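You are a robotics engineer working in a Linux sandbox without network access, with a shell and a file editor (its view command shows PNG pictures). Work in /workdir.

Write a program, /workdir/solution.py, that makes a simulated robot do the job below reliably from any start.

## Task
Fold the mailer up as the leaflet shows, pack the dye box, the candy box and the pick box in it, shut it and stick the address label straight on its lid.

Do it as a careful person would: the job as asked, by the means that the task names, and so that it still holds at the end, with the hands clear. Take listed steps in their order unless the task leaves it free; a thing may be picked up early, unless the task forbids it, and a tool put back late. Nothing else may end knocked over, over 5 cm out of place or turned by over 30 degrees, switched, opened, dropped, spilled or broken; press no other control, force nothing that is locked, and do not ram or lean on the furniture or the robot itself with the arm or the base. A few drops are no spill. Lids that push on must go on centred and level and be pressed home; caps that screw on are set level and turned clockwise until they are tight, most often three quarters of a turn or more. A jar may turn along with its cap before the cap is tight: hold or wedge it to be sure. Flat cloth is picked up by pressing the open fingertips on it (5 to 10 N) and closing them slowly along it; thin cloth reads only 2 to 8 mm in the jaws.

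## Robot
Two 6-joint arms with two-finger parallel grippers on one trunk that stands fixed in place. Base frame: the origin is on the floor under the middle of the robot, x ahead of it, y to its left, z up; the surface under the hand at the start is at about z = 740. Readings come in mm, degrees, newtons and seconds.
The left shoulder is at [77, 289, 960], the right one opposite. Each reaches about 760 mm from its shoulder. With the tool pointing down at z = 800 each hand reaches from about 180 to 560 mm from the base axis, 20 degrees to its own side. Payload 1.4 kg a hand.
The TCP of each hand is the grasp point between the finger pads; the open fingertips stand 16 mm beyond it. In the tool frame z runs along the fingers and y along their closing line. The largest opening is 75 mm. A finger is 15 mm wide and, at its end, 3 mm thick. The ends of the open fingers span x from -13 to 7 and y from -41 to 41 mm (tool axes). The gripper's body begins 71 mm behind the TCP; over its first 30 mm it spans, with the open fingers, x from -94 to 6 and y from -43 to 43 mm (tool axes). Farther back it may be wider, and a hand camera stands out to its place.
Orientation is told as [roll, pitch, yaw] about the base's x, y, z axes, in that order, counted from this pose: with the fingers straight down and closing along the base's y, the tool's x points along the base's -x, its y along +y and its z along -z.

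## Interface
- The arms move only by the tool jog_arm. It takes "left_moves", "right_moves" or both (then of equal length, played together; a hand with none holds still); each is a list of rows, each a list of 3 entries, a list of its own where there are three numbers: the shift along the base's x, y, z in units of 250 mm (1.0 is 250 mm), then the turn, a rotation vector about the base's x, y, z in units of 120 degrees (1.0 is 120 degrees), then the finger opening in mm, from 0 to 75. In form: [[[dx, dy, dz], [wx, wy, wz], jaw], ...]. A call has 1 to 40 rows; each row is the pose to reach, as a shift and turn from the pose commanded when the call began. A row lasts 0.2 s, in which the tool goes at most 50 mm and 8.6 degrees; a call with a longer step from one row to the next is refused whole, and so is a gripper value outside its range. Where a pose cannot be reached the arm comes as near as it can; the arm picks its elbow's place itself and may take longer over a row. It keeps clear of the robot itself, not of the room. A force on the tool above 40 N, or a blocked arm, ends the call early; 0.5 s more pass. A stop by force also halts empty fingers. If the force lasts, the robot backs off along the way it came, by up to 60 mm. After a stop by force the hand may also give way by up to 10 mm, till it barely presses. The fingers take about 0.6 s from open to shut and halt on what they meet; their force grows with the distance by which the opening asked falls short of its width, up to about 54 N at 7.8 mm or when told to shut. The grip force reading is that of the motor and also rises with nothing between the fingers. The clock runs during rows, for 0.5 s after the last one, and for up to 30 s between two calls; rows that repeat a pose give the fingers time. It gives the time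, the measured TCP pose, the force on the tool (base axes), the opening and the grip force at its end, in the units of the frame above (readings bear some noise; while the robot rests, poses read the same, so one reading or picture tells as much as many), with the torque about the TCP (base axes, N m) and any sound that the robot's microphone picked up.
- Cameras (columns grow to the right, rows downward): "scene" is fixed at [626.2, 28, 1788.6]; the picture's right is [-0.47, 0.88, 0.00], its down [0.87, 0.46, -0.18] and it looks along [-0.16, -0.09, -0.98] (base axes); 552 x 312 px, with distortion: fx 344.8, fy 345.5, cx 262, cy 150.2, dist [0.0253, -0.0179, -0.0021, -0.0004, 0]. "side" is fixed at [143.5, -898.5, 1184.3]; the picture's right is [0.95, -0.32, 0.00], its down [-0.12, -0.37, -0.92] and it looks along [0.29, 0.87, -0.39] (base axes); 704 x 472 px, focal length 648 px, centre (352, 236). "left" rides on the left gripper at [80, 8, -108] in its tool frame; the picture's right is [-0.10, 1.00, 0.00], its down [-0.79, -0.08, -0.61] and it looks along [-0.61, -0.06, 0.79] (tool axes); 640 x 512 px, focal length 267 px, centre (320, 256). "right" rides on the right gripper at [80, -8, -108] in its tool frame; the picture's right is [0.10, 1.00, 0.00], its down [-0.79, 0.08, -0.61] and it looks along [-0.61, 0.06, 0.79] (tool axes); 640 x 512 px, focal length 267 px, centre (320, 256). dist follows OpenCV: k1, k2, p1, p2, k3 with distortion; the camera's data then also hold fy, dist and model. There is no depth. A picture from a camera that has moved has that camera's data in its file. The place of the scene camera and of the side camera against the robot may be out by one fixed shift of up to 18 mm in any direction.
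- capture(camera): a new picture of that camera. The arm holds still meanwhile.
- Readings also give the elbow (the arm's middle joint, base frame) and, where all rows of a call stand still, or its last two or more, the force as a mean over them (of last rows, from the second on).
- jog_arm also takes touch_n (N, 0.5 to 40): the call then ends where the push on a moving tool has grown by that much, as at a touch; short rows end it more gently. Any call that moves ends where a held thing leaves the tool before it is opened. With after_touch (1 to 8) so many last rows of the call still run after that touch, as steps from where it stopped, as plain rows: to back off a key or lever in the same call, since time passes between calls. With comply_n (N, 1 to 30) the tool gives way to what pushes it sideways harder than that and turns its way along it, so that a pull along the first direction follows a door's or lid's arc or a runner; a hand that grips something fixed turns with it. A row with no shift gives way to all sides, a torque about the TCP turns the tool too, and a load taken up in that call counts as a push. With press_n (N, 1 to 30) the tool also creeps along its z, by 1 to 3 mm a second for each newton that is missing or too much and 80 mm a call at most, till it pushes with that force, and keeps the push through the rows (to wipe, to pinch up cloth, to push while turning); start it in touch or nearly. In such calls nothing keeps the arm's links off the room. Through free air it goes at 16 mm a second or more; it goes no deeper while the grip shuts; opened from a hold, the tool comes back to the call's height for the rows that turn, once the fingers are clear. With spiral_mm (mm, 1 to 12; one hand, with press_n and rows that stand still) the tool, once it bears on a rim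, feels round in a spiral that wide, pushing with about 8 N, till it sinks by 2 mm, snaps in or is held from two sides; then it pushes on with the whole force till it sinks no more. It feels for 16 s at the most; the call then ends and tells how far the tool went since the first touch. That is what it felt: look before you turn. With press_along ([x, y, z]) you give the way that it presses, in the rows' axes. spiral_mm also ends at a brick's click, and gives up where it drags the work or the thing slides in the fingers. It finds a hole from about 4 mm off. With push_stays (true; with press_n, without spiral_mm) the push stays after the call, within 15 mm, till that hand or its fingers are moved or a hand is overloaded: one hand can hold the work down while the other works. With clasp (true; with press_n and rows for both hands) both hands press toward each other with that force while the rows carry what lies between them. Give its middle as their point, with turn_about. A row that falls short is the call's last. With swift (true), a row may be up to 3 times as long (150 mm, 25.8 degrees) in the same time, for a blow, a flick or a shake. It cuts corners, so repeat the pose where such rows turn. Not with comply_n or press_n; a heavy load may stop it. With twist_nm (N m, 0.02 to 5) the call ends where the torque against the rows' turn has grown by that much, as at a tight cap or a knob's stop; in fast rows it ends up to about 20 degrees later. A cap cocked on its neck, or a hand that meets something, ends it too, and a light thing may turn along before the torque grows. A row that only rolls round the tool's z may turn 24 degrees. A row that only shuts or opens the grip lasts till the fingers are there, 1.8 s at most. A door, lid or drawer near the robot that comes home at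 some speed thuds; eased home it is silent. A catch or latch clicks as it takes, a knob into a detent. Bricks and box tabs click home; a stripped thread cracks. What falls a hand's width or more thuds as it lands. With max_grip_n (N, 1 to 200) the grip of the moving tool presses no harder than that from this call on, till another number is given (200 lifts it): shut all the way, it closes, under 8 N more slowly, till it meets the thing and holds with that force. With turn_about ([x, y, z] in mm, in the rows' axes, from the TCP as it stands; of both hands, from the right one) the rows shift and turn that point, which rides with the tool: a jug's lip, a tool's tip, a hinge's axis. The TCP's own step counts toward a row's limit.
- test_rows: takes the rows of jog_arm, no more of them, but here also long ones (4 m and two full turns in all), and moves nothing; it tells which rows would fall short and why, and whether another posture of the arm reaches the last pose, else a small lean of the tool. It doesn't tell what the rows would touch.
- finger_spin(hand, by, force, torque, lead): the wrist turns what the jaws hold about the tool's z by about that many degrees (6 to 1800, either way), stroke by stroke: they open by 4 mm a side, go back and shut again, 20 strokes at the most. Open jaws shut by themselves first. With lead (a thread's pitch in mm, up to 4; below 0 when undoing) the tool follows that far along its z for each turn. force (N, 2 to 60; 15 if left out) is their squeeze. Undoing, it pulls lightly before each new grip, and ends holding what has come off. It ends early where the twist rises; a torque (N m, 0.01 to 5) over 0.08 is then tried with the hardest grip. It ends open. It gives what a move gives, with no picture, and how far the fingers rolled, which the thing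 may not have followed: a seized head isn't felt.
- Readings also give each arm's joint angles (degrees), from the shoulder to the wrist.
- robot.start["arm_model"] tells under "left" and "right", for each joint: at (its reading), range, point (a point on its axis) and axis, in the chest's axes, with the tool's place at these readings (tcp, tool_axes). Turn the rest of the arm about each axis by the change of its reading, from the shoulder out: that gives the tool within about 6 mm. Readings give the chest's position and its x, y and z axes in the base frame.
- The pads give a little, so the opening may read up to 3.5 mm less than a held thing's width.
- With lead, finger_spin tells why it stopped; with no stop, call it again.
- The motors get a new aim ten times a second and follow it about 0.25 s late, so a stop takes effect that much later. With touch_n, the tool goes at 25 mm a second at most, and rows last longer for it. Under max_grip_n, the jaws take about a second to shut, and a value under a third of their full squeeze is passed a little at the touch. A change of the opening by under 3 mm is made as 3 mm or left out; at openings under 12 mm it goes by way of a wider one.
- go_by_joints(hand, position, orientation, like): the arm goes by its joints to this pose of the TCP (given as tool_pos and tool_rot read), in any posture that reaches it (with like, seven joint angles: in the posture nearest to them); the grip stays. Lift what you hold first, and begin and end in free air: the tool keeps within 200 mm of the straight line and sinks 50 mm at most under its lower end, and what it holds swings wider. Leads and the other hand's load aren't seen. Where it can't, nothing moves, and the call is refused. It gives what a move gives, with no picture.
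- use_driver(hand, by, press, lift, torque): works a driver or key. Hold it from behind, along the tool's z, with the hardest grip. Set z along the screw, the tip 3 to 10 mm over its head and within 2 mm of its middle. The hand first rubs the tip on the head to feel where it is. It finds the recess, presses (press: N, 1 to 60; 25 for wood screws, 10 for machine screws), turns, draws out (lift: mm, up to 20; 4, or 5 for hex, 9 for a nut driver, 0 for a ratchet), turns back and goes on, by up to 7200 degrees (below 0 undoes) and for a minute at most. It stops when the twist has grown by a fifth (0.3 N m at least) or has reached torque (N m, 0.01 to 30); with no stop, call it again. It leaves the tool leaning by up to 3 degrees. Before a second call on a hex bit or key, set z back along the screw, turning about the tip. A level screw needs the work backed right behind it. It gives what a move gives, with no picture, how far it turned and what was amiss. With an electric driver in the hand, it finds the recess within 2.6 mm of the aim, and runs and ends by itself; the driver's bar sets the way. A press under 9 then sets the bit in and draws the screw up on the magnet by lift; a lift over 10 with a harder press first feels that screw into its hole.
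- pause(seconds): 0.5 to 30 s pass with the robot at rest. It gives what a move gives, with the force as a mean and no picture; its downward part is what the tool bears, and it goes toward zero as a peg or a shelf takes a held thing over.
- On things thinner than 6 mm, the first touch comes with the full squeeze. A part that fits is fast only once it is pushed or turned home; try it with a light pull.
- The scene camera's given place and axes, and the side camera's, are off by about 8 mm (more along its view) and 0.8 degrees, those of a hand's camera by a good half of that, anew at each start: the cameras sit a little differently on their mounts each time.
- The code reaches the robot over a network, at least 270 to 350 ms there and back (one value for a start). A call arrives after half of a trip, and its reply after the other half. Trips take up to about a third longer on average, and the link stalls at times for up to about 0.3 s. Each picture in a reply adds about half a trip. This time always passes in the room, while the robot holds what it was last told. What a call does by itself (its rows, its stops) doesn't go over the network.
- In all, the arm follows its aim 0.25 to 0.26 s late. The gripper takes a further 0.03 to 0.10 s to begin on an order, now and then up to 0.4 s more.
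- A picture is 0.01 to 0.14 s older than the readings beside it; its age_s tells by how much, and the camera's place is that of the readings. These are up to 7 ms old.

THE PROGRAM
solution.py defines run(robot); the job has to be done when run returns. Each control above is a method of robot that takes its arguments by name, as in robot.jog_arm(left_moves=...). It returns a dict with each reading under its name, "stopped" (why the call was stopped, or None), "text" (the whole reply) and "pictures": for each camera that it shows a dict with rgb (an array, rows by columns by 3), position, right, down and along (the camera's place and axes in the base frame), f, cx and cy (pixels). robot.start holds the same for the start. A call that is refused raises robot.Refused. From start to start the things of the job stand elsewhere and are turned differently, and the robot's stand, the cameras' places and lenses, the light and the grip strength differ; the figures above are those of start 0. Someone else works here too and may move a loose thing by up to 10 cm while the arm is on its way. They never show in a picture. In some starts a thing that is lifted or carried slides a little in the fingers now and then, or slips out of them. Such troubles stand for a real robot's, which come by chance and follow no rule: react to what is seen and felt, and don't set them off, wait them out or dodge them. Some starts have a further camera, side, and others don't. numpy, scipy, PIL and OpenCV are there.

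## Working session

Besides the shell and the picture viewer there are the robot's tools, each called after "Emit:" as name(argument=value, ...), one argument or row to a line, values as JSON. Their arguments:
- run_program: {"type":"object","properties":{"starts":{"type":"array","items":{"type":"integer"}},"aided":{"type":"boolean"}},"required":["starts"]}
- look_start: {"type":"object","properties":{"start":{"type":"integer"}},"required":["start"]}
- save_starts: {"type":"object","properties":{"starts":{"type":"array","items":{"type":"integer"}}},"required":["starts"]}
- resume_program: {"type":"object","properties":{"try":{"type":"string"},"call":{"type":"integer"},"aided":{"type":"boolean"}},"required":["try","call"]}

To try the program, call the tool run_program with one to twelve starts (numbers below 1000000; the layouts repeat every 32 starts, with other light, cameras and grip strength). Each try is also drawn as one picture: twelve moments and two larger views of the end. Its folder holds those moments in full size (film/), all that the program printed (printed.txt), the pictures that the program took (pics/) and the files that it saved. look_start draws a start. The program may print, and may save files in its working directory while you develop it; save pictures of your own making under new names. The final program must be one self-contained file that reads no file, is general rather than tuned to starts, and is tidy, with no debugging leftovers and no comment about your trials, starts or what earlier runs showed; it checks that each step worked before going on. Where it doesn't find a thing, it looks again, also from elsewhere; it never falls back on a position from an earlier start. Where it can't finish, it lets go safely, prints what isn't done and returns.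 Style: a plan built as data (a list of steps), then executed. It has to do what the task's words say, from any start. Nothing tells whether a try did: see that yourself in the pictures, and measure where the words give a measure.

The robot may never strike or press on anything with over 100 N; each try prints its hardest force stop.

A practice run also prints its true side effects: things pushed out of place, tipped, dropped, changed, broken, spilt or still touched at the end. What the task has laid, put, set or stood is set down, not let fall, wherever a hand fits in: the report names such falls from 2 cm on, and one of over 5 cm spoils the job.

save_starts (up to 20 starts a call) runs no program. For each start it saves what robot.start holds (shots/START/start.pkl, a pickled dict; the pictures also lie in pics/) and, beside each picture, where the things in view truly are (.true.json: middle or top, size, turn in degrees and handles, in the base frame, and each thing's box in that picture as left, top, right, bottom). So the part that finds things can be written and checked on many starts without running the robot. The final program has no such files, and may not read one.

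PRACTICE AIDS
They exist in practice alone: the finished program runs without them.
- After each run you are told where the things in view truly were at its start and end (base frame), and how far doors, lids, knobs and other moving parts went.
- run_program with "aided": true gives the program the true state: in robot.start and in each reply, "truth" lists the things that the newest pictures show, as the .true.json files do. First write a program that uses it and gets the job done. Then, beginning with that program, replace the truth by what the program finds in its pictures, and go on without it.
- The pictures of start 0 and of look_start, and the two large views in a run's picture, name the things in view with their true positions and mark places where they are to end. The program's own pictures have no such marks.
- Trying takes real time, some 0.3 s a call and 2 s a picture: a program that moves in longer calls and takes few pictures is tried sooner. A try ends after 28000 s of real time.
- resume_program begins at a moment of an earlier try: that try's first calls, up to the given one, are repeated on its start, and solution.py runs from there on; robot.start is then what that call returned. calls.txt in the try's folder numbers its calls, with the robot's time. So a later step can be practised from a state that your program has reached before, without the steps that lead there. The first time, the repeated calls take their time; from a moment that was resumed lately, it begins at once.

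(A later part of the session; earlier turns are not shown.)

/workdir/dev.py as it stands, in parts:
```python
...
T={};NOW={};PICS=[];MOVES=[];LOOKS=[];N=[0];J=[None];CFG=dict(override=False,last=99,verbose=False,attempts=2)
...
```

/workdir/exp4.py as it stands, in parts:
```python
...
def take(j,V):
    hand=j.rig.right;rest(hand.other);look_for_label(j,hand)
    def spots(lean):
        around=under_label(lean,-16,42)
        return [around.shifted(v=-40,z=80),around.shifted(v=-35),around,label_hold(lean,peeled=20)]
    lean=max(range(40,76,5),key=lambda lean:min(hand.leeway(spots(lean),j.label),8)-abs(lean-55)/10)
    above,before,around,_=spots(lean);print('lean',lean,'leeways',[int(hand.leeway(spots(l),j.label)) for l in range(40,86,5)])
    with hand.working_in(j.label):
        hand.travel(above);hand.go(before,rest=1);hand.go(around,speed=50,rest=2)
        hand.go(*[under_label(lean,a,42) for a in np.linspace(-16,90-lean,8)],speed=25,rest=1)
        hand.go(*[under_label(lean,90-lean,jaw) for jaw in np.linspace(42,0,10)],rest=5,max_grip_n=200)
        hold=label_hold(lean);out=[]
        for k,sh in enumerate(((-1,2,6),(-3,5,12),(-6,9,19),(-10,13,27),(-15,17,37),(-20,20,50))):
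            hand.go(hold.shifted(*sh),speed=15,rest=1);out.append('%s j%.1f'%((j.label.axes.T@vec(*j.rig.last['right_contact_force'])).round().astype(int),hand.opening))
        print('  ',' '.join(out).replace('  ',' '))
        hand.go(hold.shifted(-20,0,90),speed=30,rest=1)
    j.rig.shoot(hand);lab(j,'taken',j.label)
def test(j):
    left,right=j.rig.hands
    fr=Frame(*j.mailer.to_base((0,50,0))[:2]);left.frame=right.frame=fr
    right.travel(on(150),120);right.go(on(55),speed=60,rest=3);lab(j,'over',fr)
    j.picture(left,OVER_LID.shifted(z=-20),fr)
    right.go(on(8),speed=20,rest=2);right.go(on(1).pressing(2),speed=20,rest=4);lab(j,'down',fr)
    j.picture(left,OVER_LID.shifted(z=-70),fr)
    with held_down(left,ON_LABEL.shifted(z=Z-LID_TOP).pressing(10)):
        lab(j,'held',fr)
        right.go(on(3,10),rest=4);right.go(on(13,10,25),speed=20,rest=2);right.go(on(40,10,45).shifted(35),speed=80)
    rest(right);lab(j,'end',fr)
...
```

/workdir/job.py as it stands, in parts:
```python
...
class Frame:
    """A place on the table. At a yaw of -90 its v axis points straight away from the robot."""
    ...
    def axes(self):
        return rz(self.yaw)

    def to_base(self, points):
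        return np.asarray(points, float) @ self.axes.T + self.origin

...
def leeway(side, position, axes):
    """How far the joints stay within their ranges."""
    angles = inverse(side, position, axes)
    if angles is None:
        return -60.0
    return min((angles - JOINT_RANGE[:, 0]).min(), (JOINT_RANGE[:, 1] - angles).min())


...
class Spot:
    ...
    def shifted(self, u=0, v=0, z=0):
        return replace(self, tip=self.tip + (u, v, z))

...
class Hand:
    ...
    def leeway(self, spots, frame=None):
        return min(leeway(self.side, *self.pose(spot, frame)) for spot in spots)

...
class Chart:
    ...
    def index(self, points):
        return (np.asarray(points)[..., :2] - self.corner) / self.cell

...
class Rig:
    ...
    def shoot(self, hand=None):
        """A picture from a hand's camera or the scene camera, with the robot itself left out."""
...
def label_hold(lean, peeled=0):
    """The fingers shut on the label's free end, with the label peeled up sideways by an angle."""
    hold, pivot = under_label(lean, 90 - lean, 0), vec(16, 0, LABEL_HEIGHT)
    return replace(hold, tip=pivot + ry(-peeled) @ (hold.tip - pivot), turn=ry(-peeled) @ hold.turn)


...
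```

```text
truly, at the end (base frame, mm): mailer middle [371.0, -60.0, 741.0], turned -111.0 degrees; dye box middle [516.0, 242.0, 748.0], turned -37.0 degrees; mailer inside top [375.0, -62.0, 743.0], turned -111.0 degrees; candy box middle [326.0, 183.0, 748.0], turned 8.0 degrees; pick box middle [283.0, -394.0, 748.0], turned 111.0 degrees; address label middle [418.0, -81.0, 743.0], turned -89.0 degrees; fresh egg middle [318.0, 356.0, 772.0], turned -90.0 degrees; fresh egg middle [390.0, 356.0, 772.0], turned -90.0 degrees; fresh egg middle [318.0, 418.0, 772.0], turned -90.0 degrees; fresh egg middle [390.0, 418.0, 772.0], turned -90.0 degrees; pulp tray middle [354.0, 418.0, 749.0], turned -90.0 degrees; fresh egg middle [318.0, 480.0, 772.0], turned -90.0 degrees; mailer right inner wall middle [295.0, -261.0, 742.0], turned to -0.0 degrees (shut 90.0, open 0.0); fresh egg middle [390.0, 480.0, 772.0], turned -90.0 degrees; mailer right wall top middle [309.0, -226.0, 742.0], turned to -0.0 degrees (shut 90.0, open 0.0); mailer right back ear middle [413.0, -211.0, 742.0], turned to 0.1 degrees (shut 90.0, open 0.0)
truly, parts that move: mailer left front ear turns from 90 (shut) to 0 (open) degrees: -0 at the start, -0 to -0 on the way, -0 at the end; mailer right wall top turns from 90 (shut) to 0 (open) degrees: 0 at the start, 0 to 0 on the way, -0 at the end; mailer right inner wall turns from 90 (shut) to 0 (open) degrees: 0 at the start, 0 to 0 on the way, -0 at the end; mailer right outer wall turns from 90 (shut) to 0 (open) degrees: -0 at the start, -0 to 0.1 on the way, 0.1 at the end; mailer right back ear turns from 90 (shut) to 0 (open) degrees: 0 at the start, 0 to 0.1 on the way, 0.1 at the end; mailer left outer wall turns from 90 (shut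) to 0 (open) degrees: -0 at the start, -0 to -0 on the way, 0 at the end; mailer left wall top turns from 90 (shut) to 0 (open) degrees: 0 at the start, 0 to 0 on the way, -0 at the end; mailer front wall turns from 90 (shut) to 0 (open) degrees: 0 at the start, 0 to 0 on the way, 0 at the end
0:n47 lean 55 leeways [42, 39, 36, 32, 28, 25, 21, 14, 4, -5]
   [ 1 -3 -2] j0.3 [ 2 -1 -4] j0.3 [-1 0 -2] j0.3 [ 1 0 -3] j0.3 [ 0 0 -3] j0.3 [ 1 1 -3] j0.3
  taken [-20.   7. 167.] y1 t11 z[150, 184];1:n63   over [ 3.  5. 62.] y1 t9 z[47, 77];  down [ 4.  4. 12.] y1 t1 z[3, 22];  held [ 4.  4. 12.] y1 t0 z[3, 21];  end [4. 4. 3.] y1 t0 z[3, 4];2:n87 end M 367,-59,-111 d-4,1,0  real 271

start 103: the program ran to its end; ended at 150 s after 82 calls; force stops 0; side effects: pk label is still touched; pk label does not stay where it was left; picture: runs/139_start103/film.png
truly, at the start (base frame, mm): mailer middle [313.0, -97.0, 741.0], turned -90.0 degrees; dye box middle [461.0, 221.0, 748.0], turned 178.0 degrees; mailer inside top [317.0, -97.0, 743.0], turned -90.0 degrees; candy box middle [470.0, 99.0, 748.0], turned -94.0 degrees; pick box middle [462.0, -398.0, 748.0], turned -116.0 degrees; address label middle [569.0, -409.0, 815.0], turned -86.0 degrees; fresh egg middle [268.0, 431.0, 772.0], turned -90.0 degrees; fresh egg middle [268.0, 369.0, 772.0], turned -90.0 degrees; fresh egg middle [340.0, 431.0, 772.0], turned -90.0 degrees; fresh egg middle [340.0, 369.0, 772.0], turned -90.0 degrees; fresh egg middle [268.0, 307.0, 772.0], turned -90.0 degrees; pulp tray middle [304.0, 369.0, 749.0], turned -90.0 degrees; fresh egg middle [340.0, 307.0, 772.0], turned -90.0 degrees; rack handle middle [257.0, 506.0, 762.0], turned -90.0 degrees; water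 beaker middle [382.0, 488.0, 773.0], turned -90.0 degrees; cooker lid middle [487.0, 378.0, 778.0], turned -88.0 degrees
truly, at the end (base frame, mm): mailer middle [313.0, -97.0, 741.0], turned -90.0 degrees; dye box middle [461.0, 221.0, 748.0], turned 178.0 degrees; mailer inside top [317.0, -97.0, 743.0], turned -90.0 degrees; candy box middle [470.0, 99.0, 748.0], turned -94.0 degrees; pick box middle [462.0, -398.0, 748.0], turned -116.0 degrees; address label middle [367.0, -331.0, 907.0], turned -173.0 degrees; fresh egg middle [340.0, 307.0, 772.0], turned -90.0 degrees; fresh egg middle [340.0, 369.0, 772.0], turned -90.0 degrees; fresh egg middle [268.0, 307.0, 772.0], turned -90.0 degrees; fresh egg middle [268.0, 369.0, 772.0], turned -90.0 degrees; fresh egg middle [340.0, 431.0, 772.0], turned -90.0 degrees; pulp tray middle [304.0, 369.0, 749.0], turned -90.0 degrees; fresh egg middle [268.0, 431.0, 772.0], turned -90.0 degrees; mailer right inner wall middle [312.0, -311.0, 741.0], turned to 0.0 degrees (shut 90.0, open 0.0); mailer right wall top middle [312.0, -273.0, 741.0], turned to 0.0 degrees (shut 90.0, open 0.0); cooker lid middle [487.0, 378.0, 778.0], turned -88.0 degrees
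truly, parts that move: mailer left inner wall turns from 90 (shut) to 0 (open) degrees: 0 at the start, 0 to 0 on the way, 0 at the end; mailer right inner wall turns from 90 (shut) to 0 (open) degrees: 0 at the start, 0 to 0 on the way, 0 at the end; mailer right wall top turns from 90 (shut) to 0 (open) degrees: 0 at the start, 0 to 0 on the way, 0 at the end; mailer right outer wall turns from 90 (shut) to 0 (open) degrees: -0 at the start, -0 to -0 on the way, -0 at the end; mailer right back ear turns from 90 (shut) to 0 (open) degrees: 0 at the start, 0 to 0 on the way, 0 at the end; mailer right lid wing turns from 90 (shut) to 0 (open) degrees: 0 at the start, 0 to 0 on the way, 0 at the end; mailer left outer wall turns from 90 (shut) to 0 (open) degrees: -0 at the start, -0 to -0 on the way, -0 at the end; mailer left back ear turns from 90 (shut) to 0 (open) degrees: 0 at the start, 0 to 0 on the way, 0 at the end
0:n47 lean 40 leeways [6, 5, 4, 3, 3, 3, 3, 1, -8, -19]
   [ 2  8 -12] j0.2 [ 2  9 -14] j0.2 [ 2  6 -14] j0.2 [ 2  6 -15] j0.2 [ 2  7 -18] j0.2 [ 1  5 -18] j0.2
  taken [ -6.  -7. 150.] y-6 t58 z[109, 191];1:n63   over [10. -1. 40.] y2 t43 z[5, 75];Could not test: the right hand does not get to where it is sent
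   n 69 ['test:29', 'go:382', 'follow:431']
FAILED 2 n 80 RuntimeError('step') []
end M 307,-92,-90 d-6,5,0  real 224

start 107: the program ran to its end; ended at 163 s after 86 calls; force stops 1, the hardest at 40 N; side effects: none; picture: runs/139_start107/film.png
truly, at the start (base frame, mm): mailer middle [370.0, -152.0, 741.0], turned -73.0 degrees; dye box middle [285.0, 148.0, 748.0], turned -68.0 degrees; mailer inside top [374.0, -151.0, 743.0], turned -73.0 degrees; candy box middle [459.0, 101.0, 748.0], turned -118.0 degrees; pick box middle [292.0, -436.0, 748.0], turned 4.0 degrees; address label middle [571.0, -407.0, 815.0], turned -78.0 degrees; mailer right front ear middle [319.0, -300.0, 741.0], turned to -0.0 degrees (shut 90.0, open 0.0); mailer right wall top middle [423.0, -321.0, 741.0], turned to 0.0 degrees (shut 90.0, open 0.0); mailer right outer wall middle [411.0, -284.0, 741.0], turned to -0.0 degrees (shut 90.0, open 0.0); mailer right inner wall middle [434.0, -357.0, 741.0], turned to 0.0 degrees (shut 90.0, open 0.0); mailer left wall top middle [318.0, 17.0, 741.0], turned to 0.0 degrees (shut 90.0, open 0.0); mailer left outer wall middle [329.0, -20.0, 741.0], turned to -0.0 degrees (shut 90.0, open 0.0); mailer left inner wall middle [307.0, 53.0, 741.0], turned to 0.0 degrees (shut 90.0, open 0.0); mailer left front ear middle [244.0, -59.0, 741.0], turned to -0.0 degrees (shut 90.0, open 0.0); mailer right back ear middle [496.0, -245.0, 741.0], turned to 0.0 degrees (shut 90.0, open 0.0); mailer front wall middle [281.0, -180.0, 741.0], turned to 0.0 degrees (shut 90.0, open 0.0)
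truly, at the end (base frame, mm): mailer middle [347.0, -103.0, 741.0], turned -63.0 degrees; dye box middle [254.0, 183.0, 748.0], turned -87.0 degrees; mailer inside top [351.0, -102.0, 743.0], turned -63.0 degrees; candy box middle [417.0, 152.0, 748.0], turned -152.0 degrees; pick box middle [292.0, -436.0, 748.0], turned 4.0 degrees; address label middle [453.0, -150.0, 818.0], turned -110.0 degrees; fresh egg middle [340.0, 319.0, 772.0], turned -90.0 degrees; fresh egg middle [340.0, 381.0, 772.0], turned -90.0 degrees; fresh egg middle [268.0, 319.0, 772.0], turned -90.0 degrees; fresh egg middle [268.0, 381.0, 772.0], turned -90.0 degrees; fresh egg middle [340.0, 257.0, 772.0], turned -90.0 degrees; pulp tray middle [304.0, 319.0, 749.0], turned -90.0 degrees; fresh egg middle [268.0, 257.0, 772.0], turned -90.0 degrees; water beaker middle [382.0, 438.0, 773.0], turned -90.0 degrees; mailer right front ear middle [323.0, -258.0, 742.0], turned to 0.0 degrees (shut 90.0, open 0.0); rack handle middle [257.0, 455.0, 762.0], turned -90.0 degrees
truly, parts that move: mailer right front ear turns from 90 (shut) to 0 (open) degrees: -0 at the start, -0 to -0 on the way, 0 at the end; mailer right wall top turns from 90 (shut) to 0 (open) degrees: 0 at the start, -0.2 to 0 on the way, -0.1 at the end; mailer right outer wall turns from 90 (shut) to 0 (open) degrees: -0 at the start, -0 to -0 on the way, 0 at the end; mailer right inner wall turns from 90 (shut) to 0 (open) degrees: 0 at the start, 0 to 0.2 on the way, 0.1 at the end; mailer left wall top turns from 90 (shut) to 0 (open) degrees: 0 at the start, 0 to 0 on the way, 0 at the end; mailer left outer wall turns from 90 (shut) to 0 (open) degrees: -0 at the start, -0 to -0 on the way, -0 at the end; mailer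 left inner wall turns from 90 (shut) to 0 (open) degrees: 0 at the start, 0 to 0 on the way, 0 at the end; mailer left front ear turns from 90 (shut) to 0 (open) degrees: -0 at the start, -0 to -0 on the way, -0 at the end
0:n45 lean 75 leeways [-3, -3, -4, -4, -4, -3, -2, 0, -1, -10]
   [ 2 1 -5] j0.4 [ 3 -2 -5] j0.4 [ 3 -5 -6] j0.4 [ 5 -5 -8] j0.4 [ 6  3 -12] j0.4 [ 5  6 -16] j0.4
  taken [-17. -25. 101.] y-4 t15 z[85, 117];1:n61   over [13. 18. 87.] y-15 t0 z[78, 96];  down [14. 35. 82.] y-20 t0 z[78, 87];Could not test: the left hand was stopped: stopped in row 3 (left hand): the force on the tool passed its limit at 40 N (the readings are from after the stop); the commanded pose is now the measured one
   n 73 ['test:31', '__enter__:141', 'held_down:1646']
FAILED 2 n 84 RuntimeError('step') []
end M 371,-151,-73 d24,-48,-10  real 328

start 117: the program ran to its end; ended at 164 s after 89 calls; force stops 0; side effects: none; picture: runs/139_start117/film.png
truly, at the start (base frame, mm): mailer middle [451.0, -50.0, 741.0], turned -105.0 degrees; dye box middle [407.0, 215.0, 748.0], turned -179.0 degrees; mailer inside top [455.0, -51.0, 743.0], turned -105.0 degrees; candy box middle [524.0, 254.0, 748.0], turned -17.0 degrees; pick box middle [507.0, -326.0, 748.0], turned 22.0 degrees; address label middle [652.0, -317.0, 815.0], turned -74.0 degrees; mailer left front ear middle [393.0, 96.0, 741.0], turned to -0.0 degrees (shut 90.0, open 0.0); mailer front wall middle [360.0, -26.0, 741.0], turned to 0.0 degrees (shut 90.0, open 0.0); mailer left outer wall middle [486.0, 84.0, 741.0], turned to -0.0 degrees (shut 90.0, open 0.0); mailer left wall top middle [496.0, 121.0, 741.0], turned to 0.0 degrees (shut 90.0, open 0.0); mailer left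 inner wall middle [505.0, 157.0, 741.0], turned to 0.0 degrees (shut 90.0, open 0.0); mailer right front ear middle [329.0, -149.0, 741.0], turned to -0.0 degrees (shut 90.0, open 0.0); mailer left back ear middle [572.0, 48.0, 741.0], turned to 0.0 degrees (shut 90.0, open 0.0); mailer back wall middle [542.0, -74.0, 741.0], turned to -0.0 degrees (shut 90.0, open 0.0); mailer right outer wall middle [415.0, -184.0, 741.0], turned to -0.0 degrees (shut 90.0, open 0.0); fresh egg middle [418.0, 406.0, 772.0], turned -90.0 degrees
truly, at the end (base frame, mm): mailer middle [452.0, -49.0, 742.0], turned -105.0 degrees; dye box middle [407.0, 215.0, 748.0], turned -179.0 degrees; mailer inside top [456.0, -50.0, 743.0], turned -105.0 degrees; candy box middle [524.0, 254.0, 748.0], turned -17.0 degrees; pick box middle [500.0, -325.0, 748.0], turned 22.0 degrees; address label middle [506.0, -77.0, 744.0], turned -98.0 degrees; fresh egg middle [418.0, 406.0, 772.0], turned -90.0 degrees; mailer right inner wall middle [395.0, -256.0, 742.0], turned to -0.0 degrees (shut 90.0, open 0.0); fresh egg middle [418.0, 468.0, 772.0], turned -90.0 degrees; fresh egg middle [490.0, 406.0, 772.0], turned -90.0 degrees; mailer right wall top middle [405.0, -220.0, 742.0], turned to -0.0 degrees (shut 90.0, open 0.0); pulp tray middle [454.0, 468.0, 749.0], turned -90.0 degrees; fresh egg middle [490.0, 468.0, 772.0], turned -90.0 degrees; fresh egg middle [418.0, 530.0, 772.0], turned -90.0 degrees; mailer right outer wall middle [415.0, -182.0, 742.0], turned to 0.0 degrees (shut 90.0, open 0.0); mailer right front ear middle [329.0, -146.0, 742.0], turned to -0.0 degrees (shut 90.0, open 0.0)
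truly, parts that move: mailer left front ear turns from 90 (shut) to 0 (open) degrees: -0 at the start, -0 to -0 on the way, -0 at the end; mailer front wall turns from 90 (shut) to 0 (open) degrees: 0 at the start, 0 to 0 on the way, 0 at the end; mailer left outer wall turns from 90 (shut) to 0 (open) degrees: -0 at the start, -0 to -0 on the way, 0 at the end; mailer left wall top turns from 90 (shut) to 0 (open) degrees: 0 at the start, 0 to 0 on the way, -0 at the end; mailer left inner wall turns from 90 (shut) to 0 (open) degrees: 0 at the start, 0 to 0 on the way, 0 at the end; mailer right front ear turns from 90 (shut) to 0 (open) degrees: -0 at the start, -0 to -0 on the way, -0 at the end; mailer left back ear turns from 90 (shut) to 0 (open) degrees: 0 at the start, 0 to 0 on the way, 0 at the end; mailer back wall turns from 90 (shut) to 0 (open) degrees: -0 at the start, -0 to 0.3 on the way, 0.1 at the end
0:n47 lean 40 leeways [2, 1, 1, 0, 0, 0, 1, 2, 4, 0]
   [ 1 5 -8] j0.0 [ 1 4 -9] j0.0 [ 0  2 -10] j0.0 [ 3  4 -13] j0.0 [ 3  5 -17] j0.0 [ 2  5 -18] j0.0
  taken [-16. -35. 119.] y-4 t31 z[88, 149];1:n63   over [17.  0. 40.] y-4 t39 z[5, 76];  down [16.  9. 14.] y-8 t1 z[3, 24];  held [16.  9. 13.] y-8 t2 z[3, 24];  end [16.  7.  4.] y-8 t2 z[3, 5];2:n87 end M 450,-49,-105 d-2,0,0  real 271

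start 73: the program ran to its end; ended at 159 s after 89 calls; force stops 0; side effects: none; picture: runs/139_start73/film.png
truly, at the start (base frame, mm): mailer middle [363.0, -172.0, 741.0], turned -86.0 degrees; dye box middle [545.0, 92.0, 748.0], turned -158.0 degrees; mailer inside top [367.0, -172.0, 743.0], turned -86.0 degrees; candy box middle [645.0, 35.0, 748.0], turned -104.0 degrees; pick box middle [450.0, -480.0, 748.0], turned 39.0 degrees; address label middle [625.0, -428.0, 815.0], turned -97.0 degrees; fresh egg middle [318.0, 381.0, 772.0], turned -90.0 degrees; fresh egg middle [318.0, 319.0, 772.0], turned -90.0 degrees; fresh egg middle [390.0, 381.0, 772.0], turned -90.0 degrees; rack handle middle [307.0, 456.0, 762.0], turned -90.0 degrees; fresh egg middle [390.0, 319.0, 772.0], turned -90.0 degrees; fresh egg middle [318.0, 257.0, 772.0], turned -90.0 degrees; pulp tray middle [354.0, 319.0, 749.0], turned -90.0 degrees; water beaker middle [432.0, 438.0, 773.0], turned -90.0 degrees; fresh egg middle [390.0, 257.0, 772.0], turned -90.0 degrees; mailer right outer wall middle [372.0, -310.0, 741.0], turned to -0.0 degrees (shut 90.0, open 0.0)
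truly, at the end (base frame, mm): mailer middle [365.0, -172.0, 741.0], turned -87.0 degrees; dye box middle [545.0, 92.0, 748.0], turned -158.0 degrees; mailer inside top [369.0, -172.0, 743.0], turned -87.0 degrees; candy box middle [645.0, 35.0, 748.0], turned -104.0 degrees; pick box middle [450.0, -480.0, 748.0], turned 39.0 degrees; address label middle [422.0, -171.0, 744.0], turned -92.0 degrees; fresh egg middle [318.0, 319.0, 772.0], turned -90.0 degrees; fresh egg middle [318.0, 381.0, 772.0], turned -90.0 degrees; fresh egg middle [390.0, 319.0, 772.0], turned -90.0 degrees; fresh egg middle [390.0, 381.0, 772.0], turned -90.0 degrees; fresh egg middle [318.0, 257.0, 772.0], turned -90.0 degrees; fresh egg middle [390.0, 257.0, 772.0], turned -90.0 degrees; pulp tray middle [354.0, 319.0, 749.0], turned -90.0 degrees; mailer right wall top middle [375.0, -349.0, 742.0], turned to -0.0 degrees (shut 90.0, open 0.0); mailer right outer wall middle [373.0, -311.0, 742.0], turned to 0.0 degrees (shut 90.0, open 0.0); rack handle middle [307.0, 456.0, 762.0], turned -90.0 degrees
truly, parts that move: mailer right outer wall turns from 90 (shut) to 0 (open) degrees: -0 at the start, -0 to -0 on the way, 0 at the end; mailer right front ear turns from 90 (shut) to 0 (open) degrees: -0 at the start, -0 to -0 on the way, -0 at the end; mailer right wall top turns from 90 (shut) to 0 (open) degrees: 0 at the start, 0 to 0 on the way, -0 at the end; mailer right back ear turns from 90 (shut) to 0 (open) degrees: 0 at the start, 0 to 0 on the way, 0 at the end; mailer left outer wall turns from 90 (shut) to 0 (open) degrees: -0 at the start, -0 to -0 on the way, 0 at the end; mailer left wall top turns from 90 (shut) to 0 (open) degrees: 0 at the start, 0 to 0 on the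 way, -0 at the end; mailer left inner wall turns from 90 (shut) to 0 (open) degrees: 0 at the start, 0 to 0 on the way, 0 at the end; mailer left back ear turns from 90 (shut) to 0 (open) degrees: 0 at the start, 0 to 0 on the way, 0 at the end
0:n45 lean 55 leeways [17, 15, 13, 12, 10, 9, 8, 7, -2, -11]
   [ 0 -2 -2] j0.0 [ 2 0 -5] j0.0 [ 4 4 -9] j0.0 [ 3  5 -12] j0.0 [ 4  5 -14] j0.0 [ 0 0 -2] j0.0
  taken [-20.  11. 147.] y2 t50 z[107, 186];1:n61   over [ 1. 13. 38.] y2 t43 z[3, 73];  down [ 1. 22. 12.] y-2 t0 z[3, 21];  held [ 2. 22. 12.] y-2 t0 z[3, 21];  end [ 2. 21.  4.] y-2 t0 z[3, 5];2:n87 end M 351,-172,-87 d-14,0,0  real 268
```

```bash
cd /workdir; python3 - <<'E'
s=open('exp4.py').read()
a=s.index("    lean=max(range");b=s.index("    above,before")
s=s[:a]+"    lean=max(range(40,76,5),key=lambda lean:min(hand.leeway(spots(lean),j.label),1)+lean/20)\n"+s[b:]
s=s.replace("print('lean',lean,'leeways',[int(hand.leeway(spots(l),j.label)) for l in range(40,86,5)])","print('lean',lean)")
a=s.index("        hold=label_hold(lean);out");b=s.index("    j.rig.shoot(hand);lab")
s=s[:a]+"""        out=[]
        def F(): out.append('%s j%.1f'%((j.label.axes.T@vec(*j.rig.last['right_contact_force'])).round().astype(int),hand.opening))
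        F();hand.go(label_hold(lean,peeled=10),speed=10,spin=10,rest=1);F()
        hold=label_hold(lean,peeled=20)
        hand.go(hold.shifted(z=4),speed=10,spin=10,rest=2);F()
        for sh in ((-3,0,12),(-8,0,22),(-14,0,32),(-22,0,45)):
            hand.go(hold.shifted(*sh),speed=25,rest=1);F()
        print('  ',' '.join(out).replace('  ',' '))
        hand.go(label_hold(lean).shifted(-22,-20,90),speed=30,rest=1)
"""+s[b:]
s=s.replace("    fr=Frame(*j.mailer.to_base((0,50,0))[:2]);","    fr=Frame(*j.mailer.to_base((0,max(50,450-j.mailer.x),0))[:2]);")
open('exp4.py','w').write(s)
E
python3 -c "import exp4"
```

```text
(no output)
```

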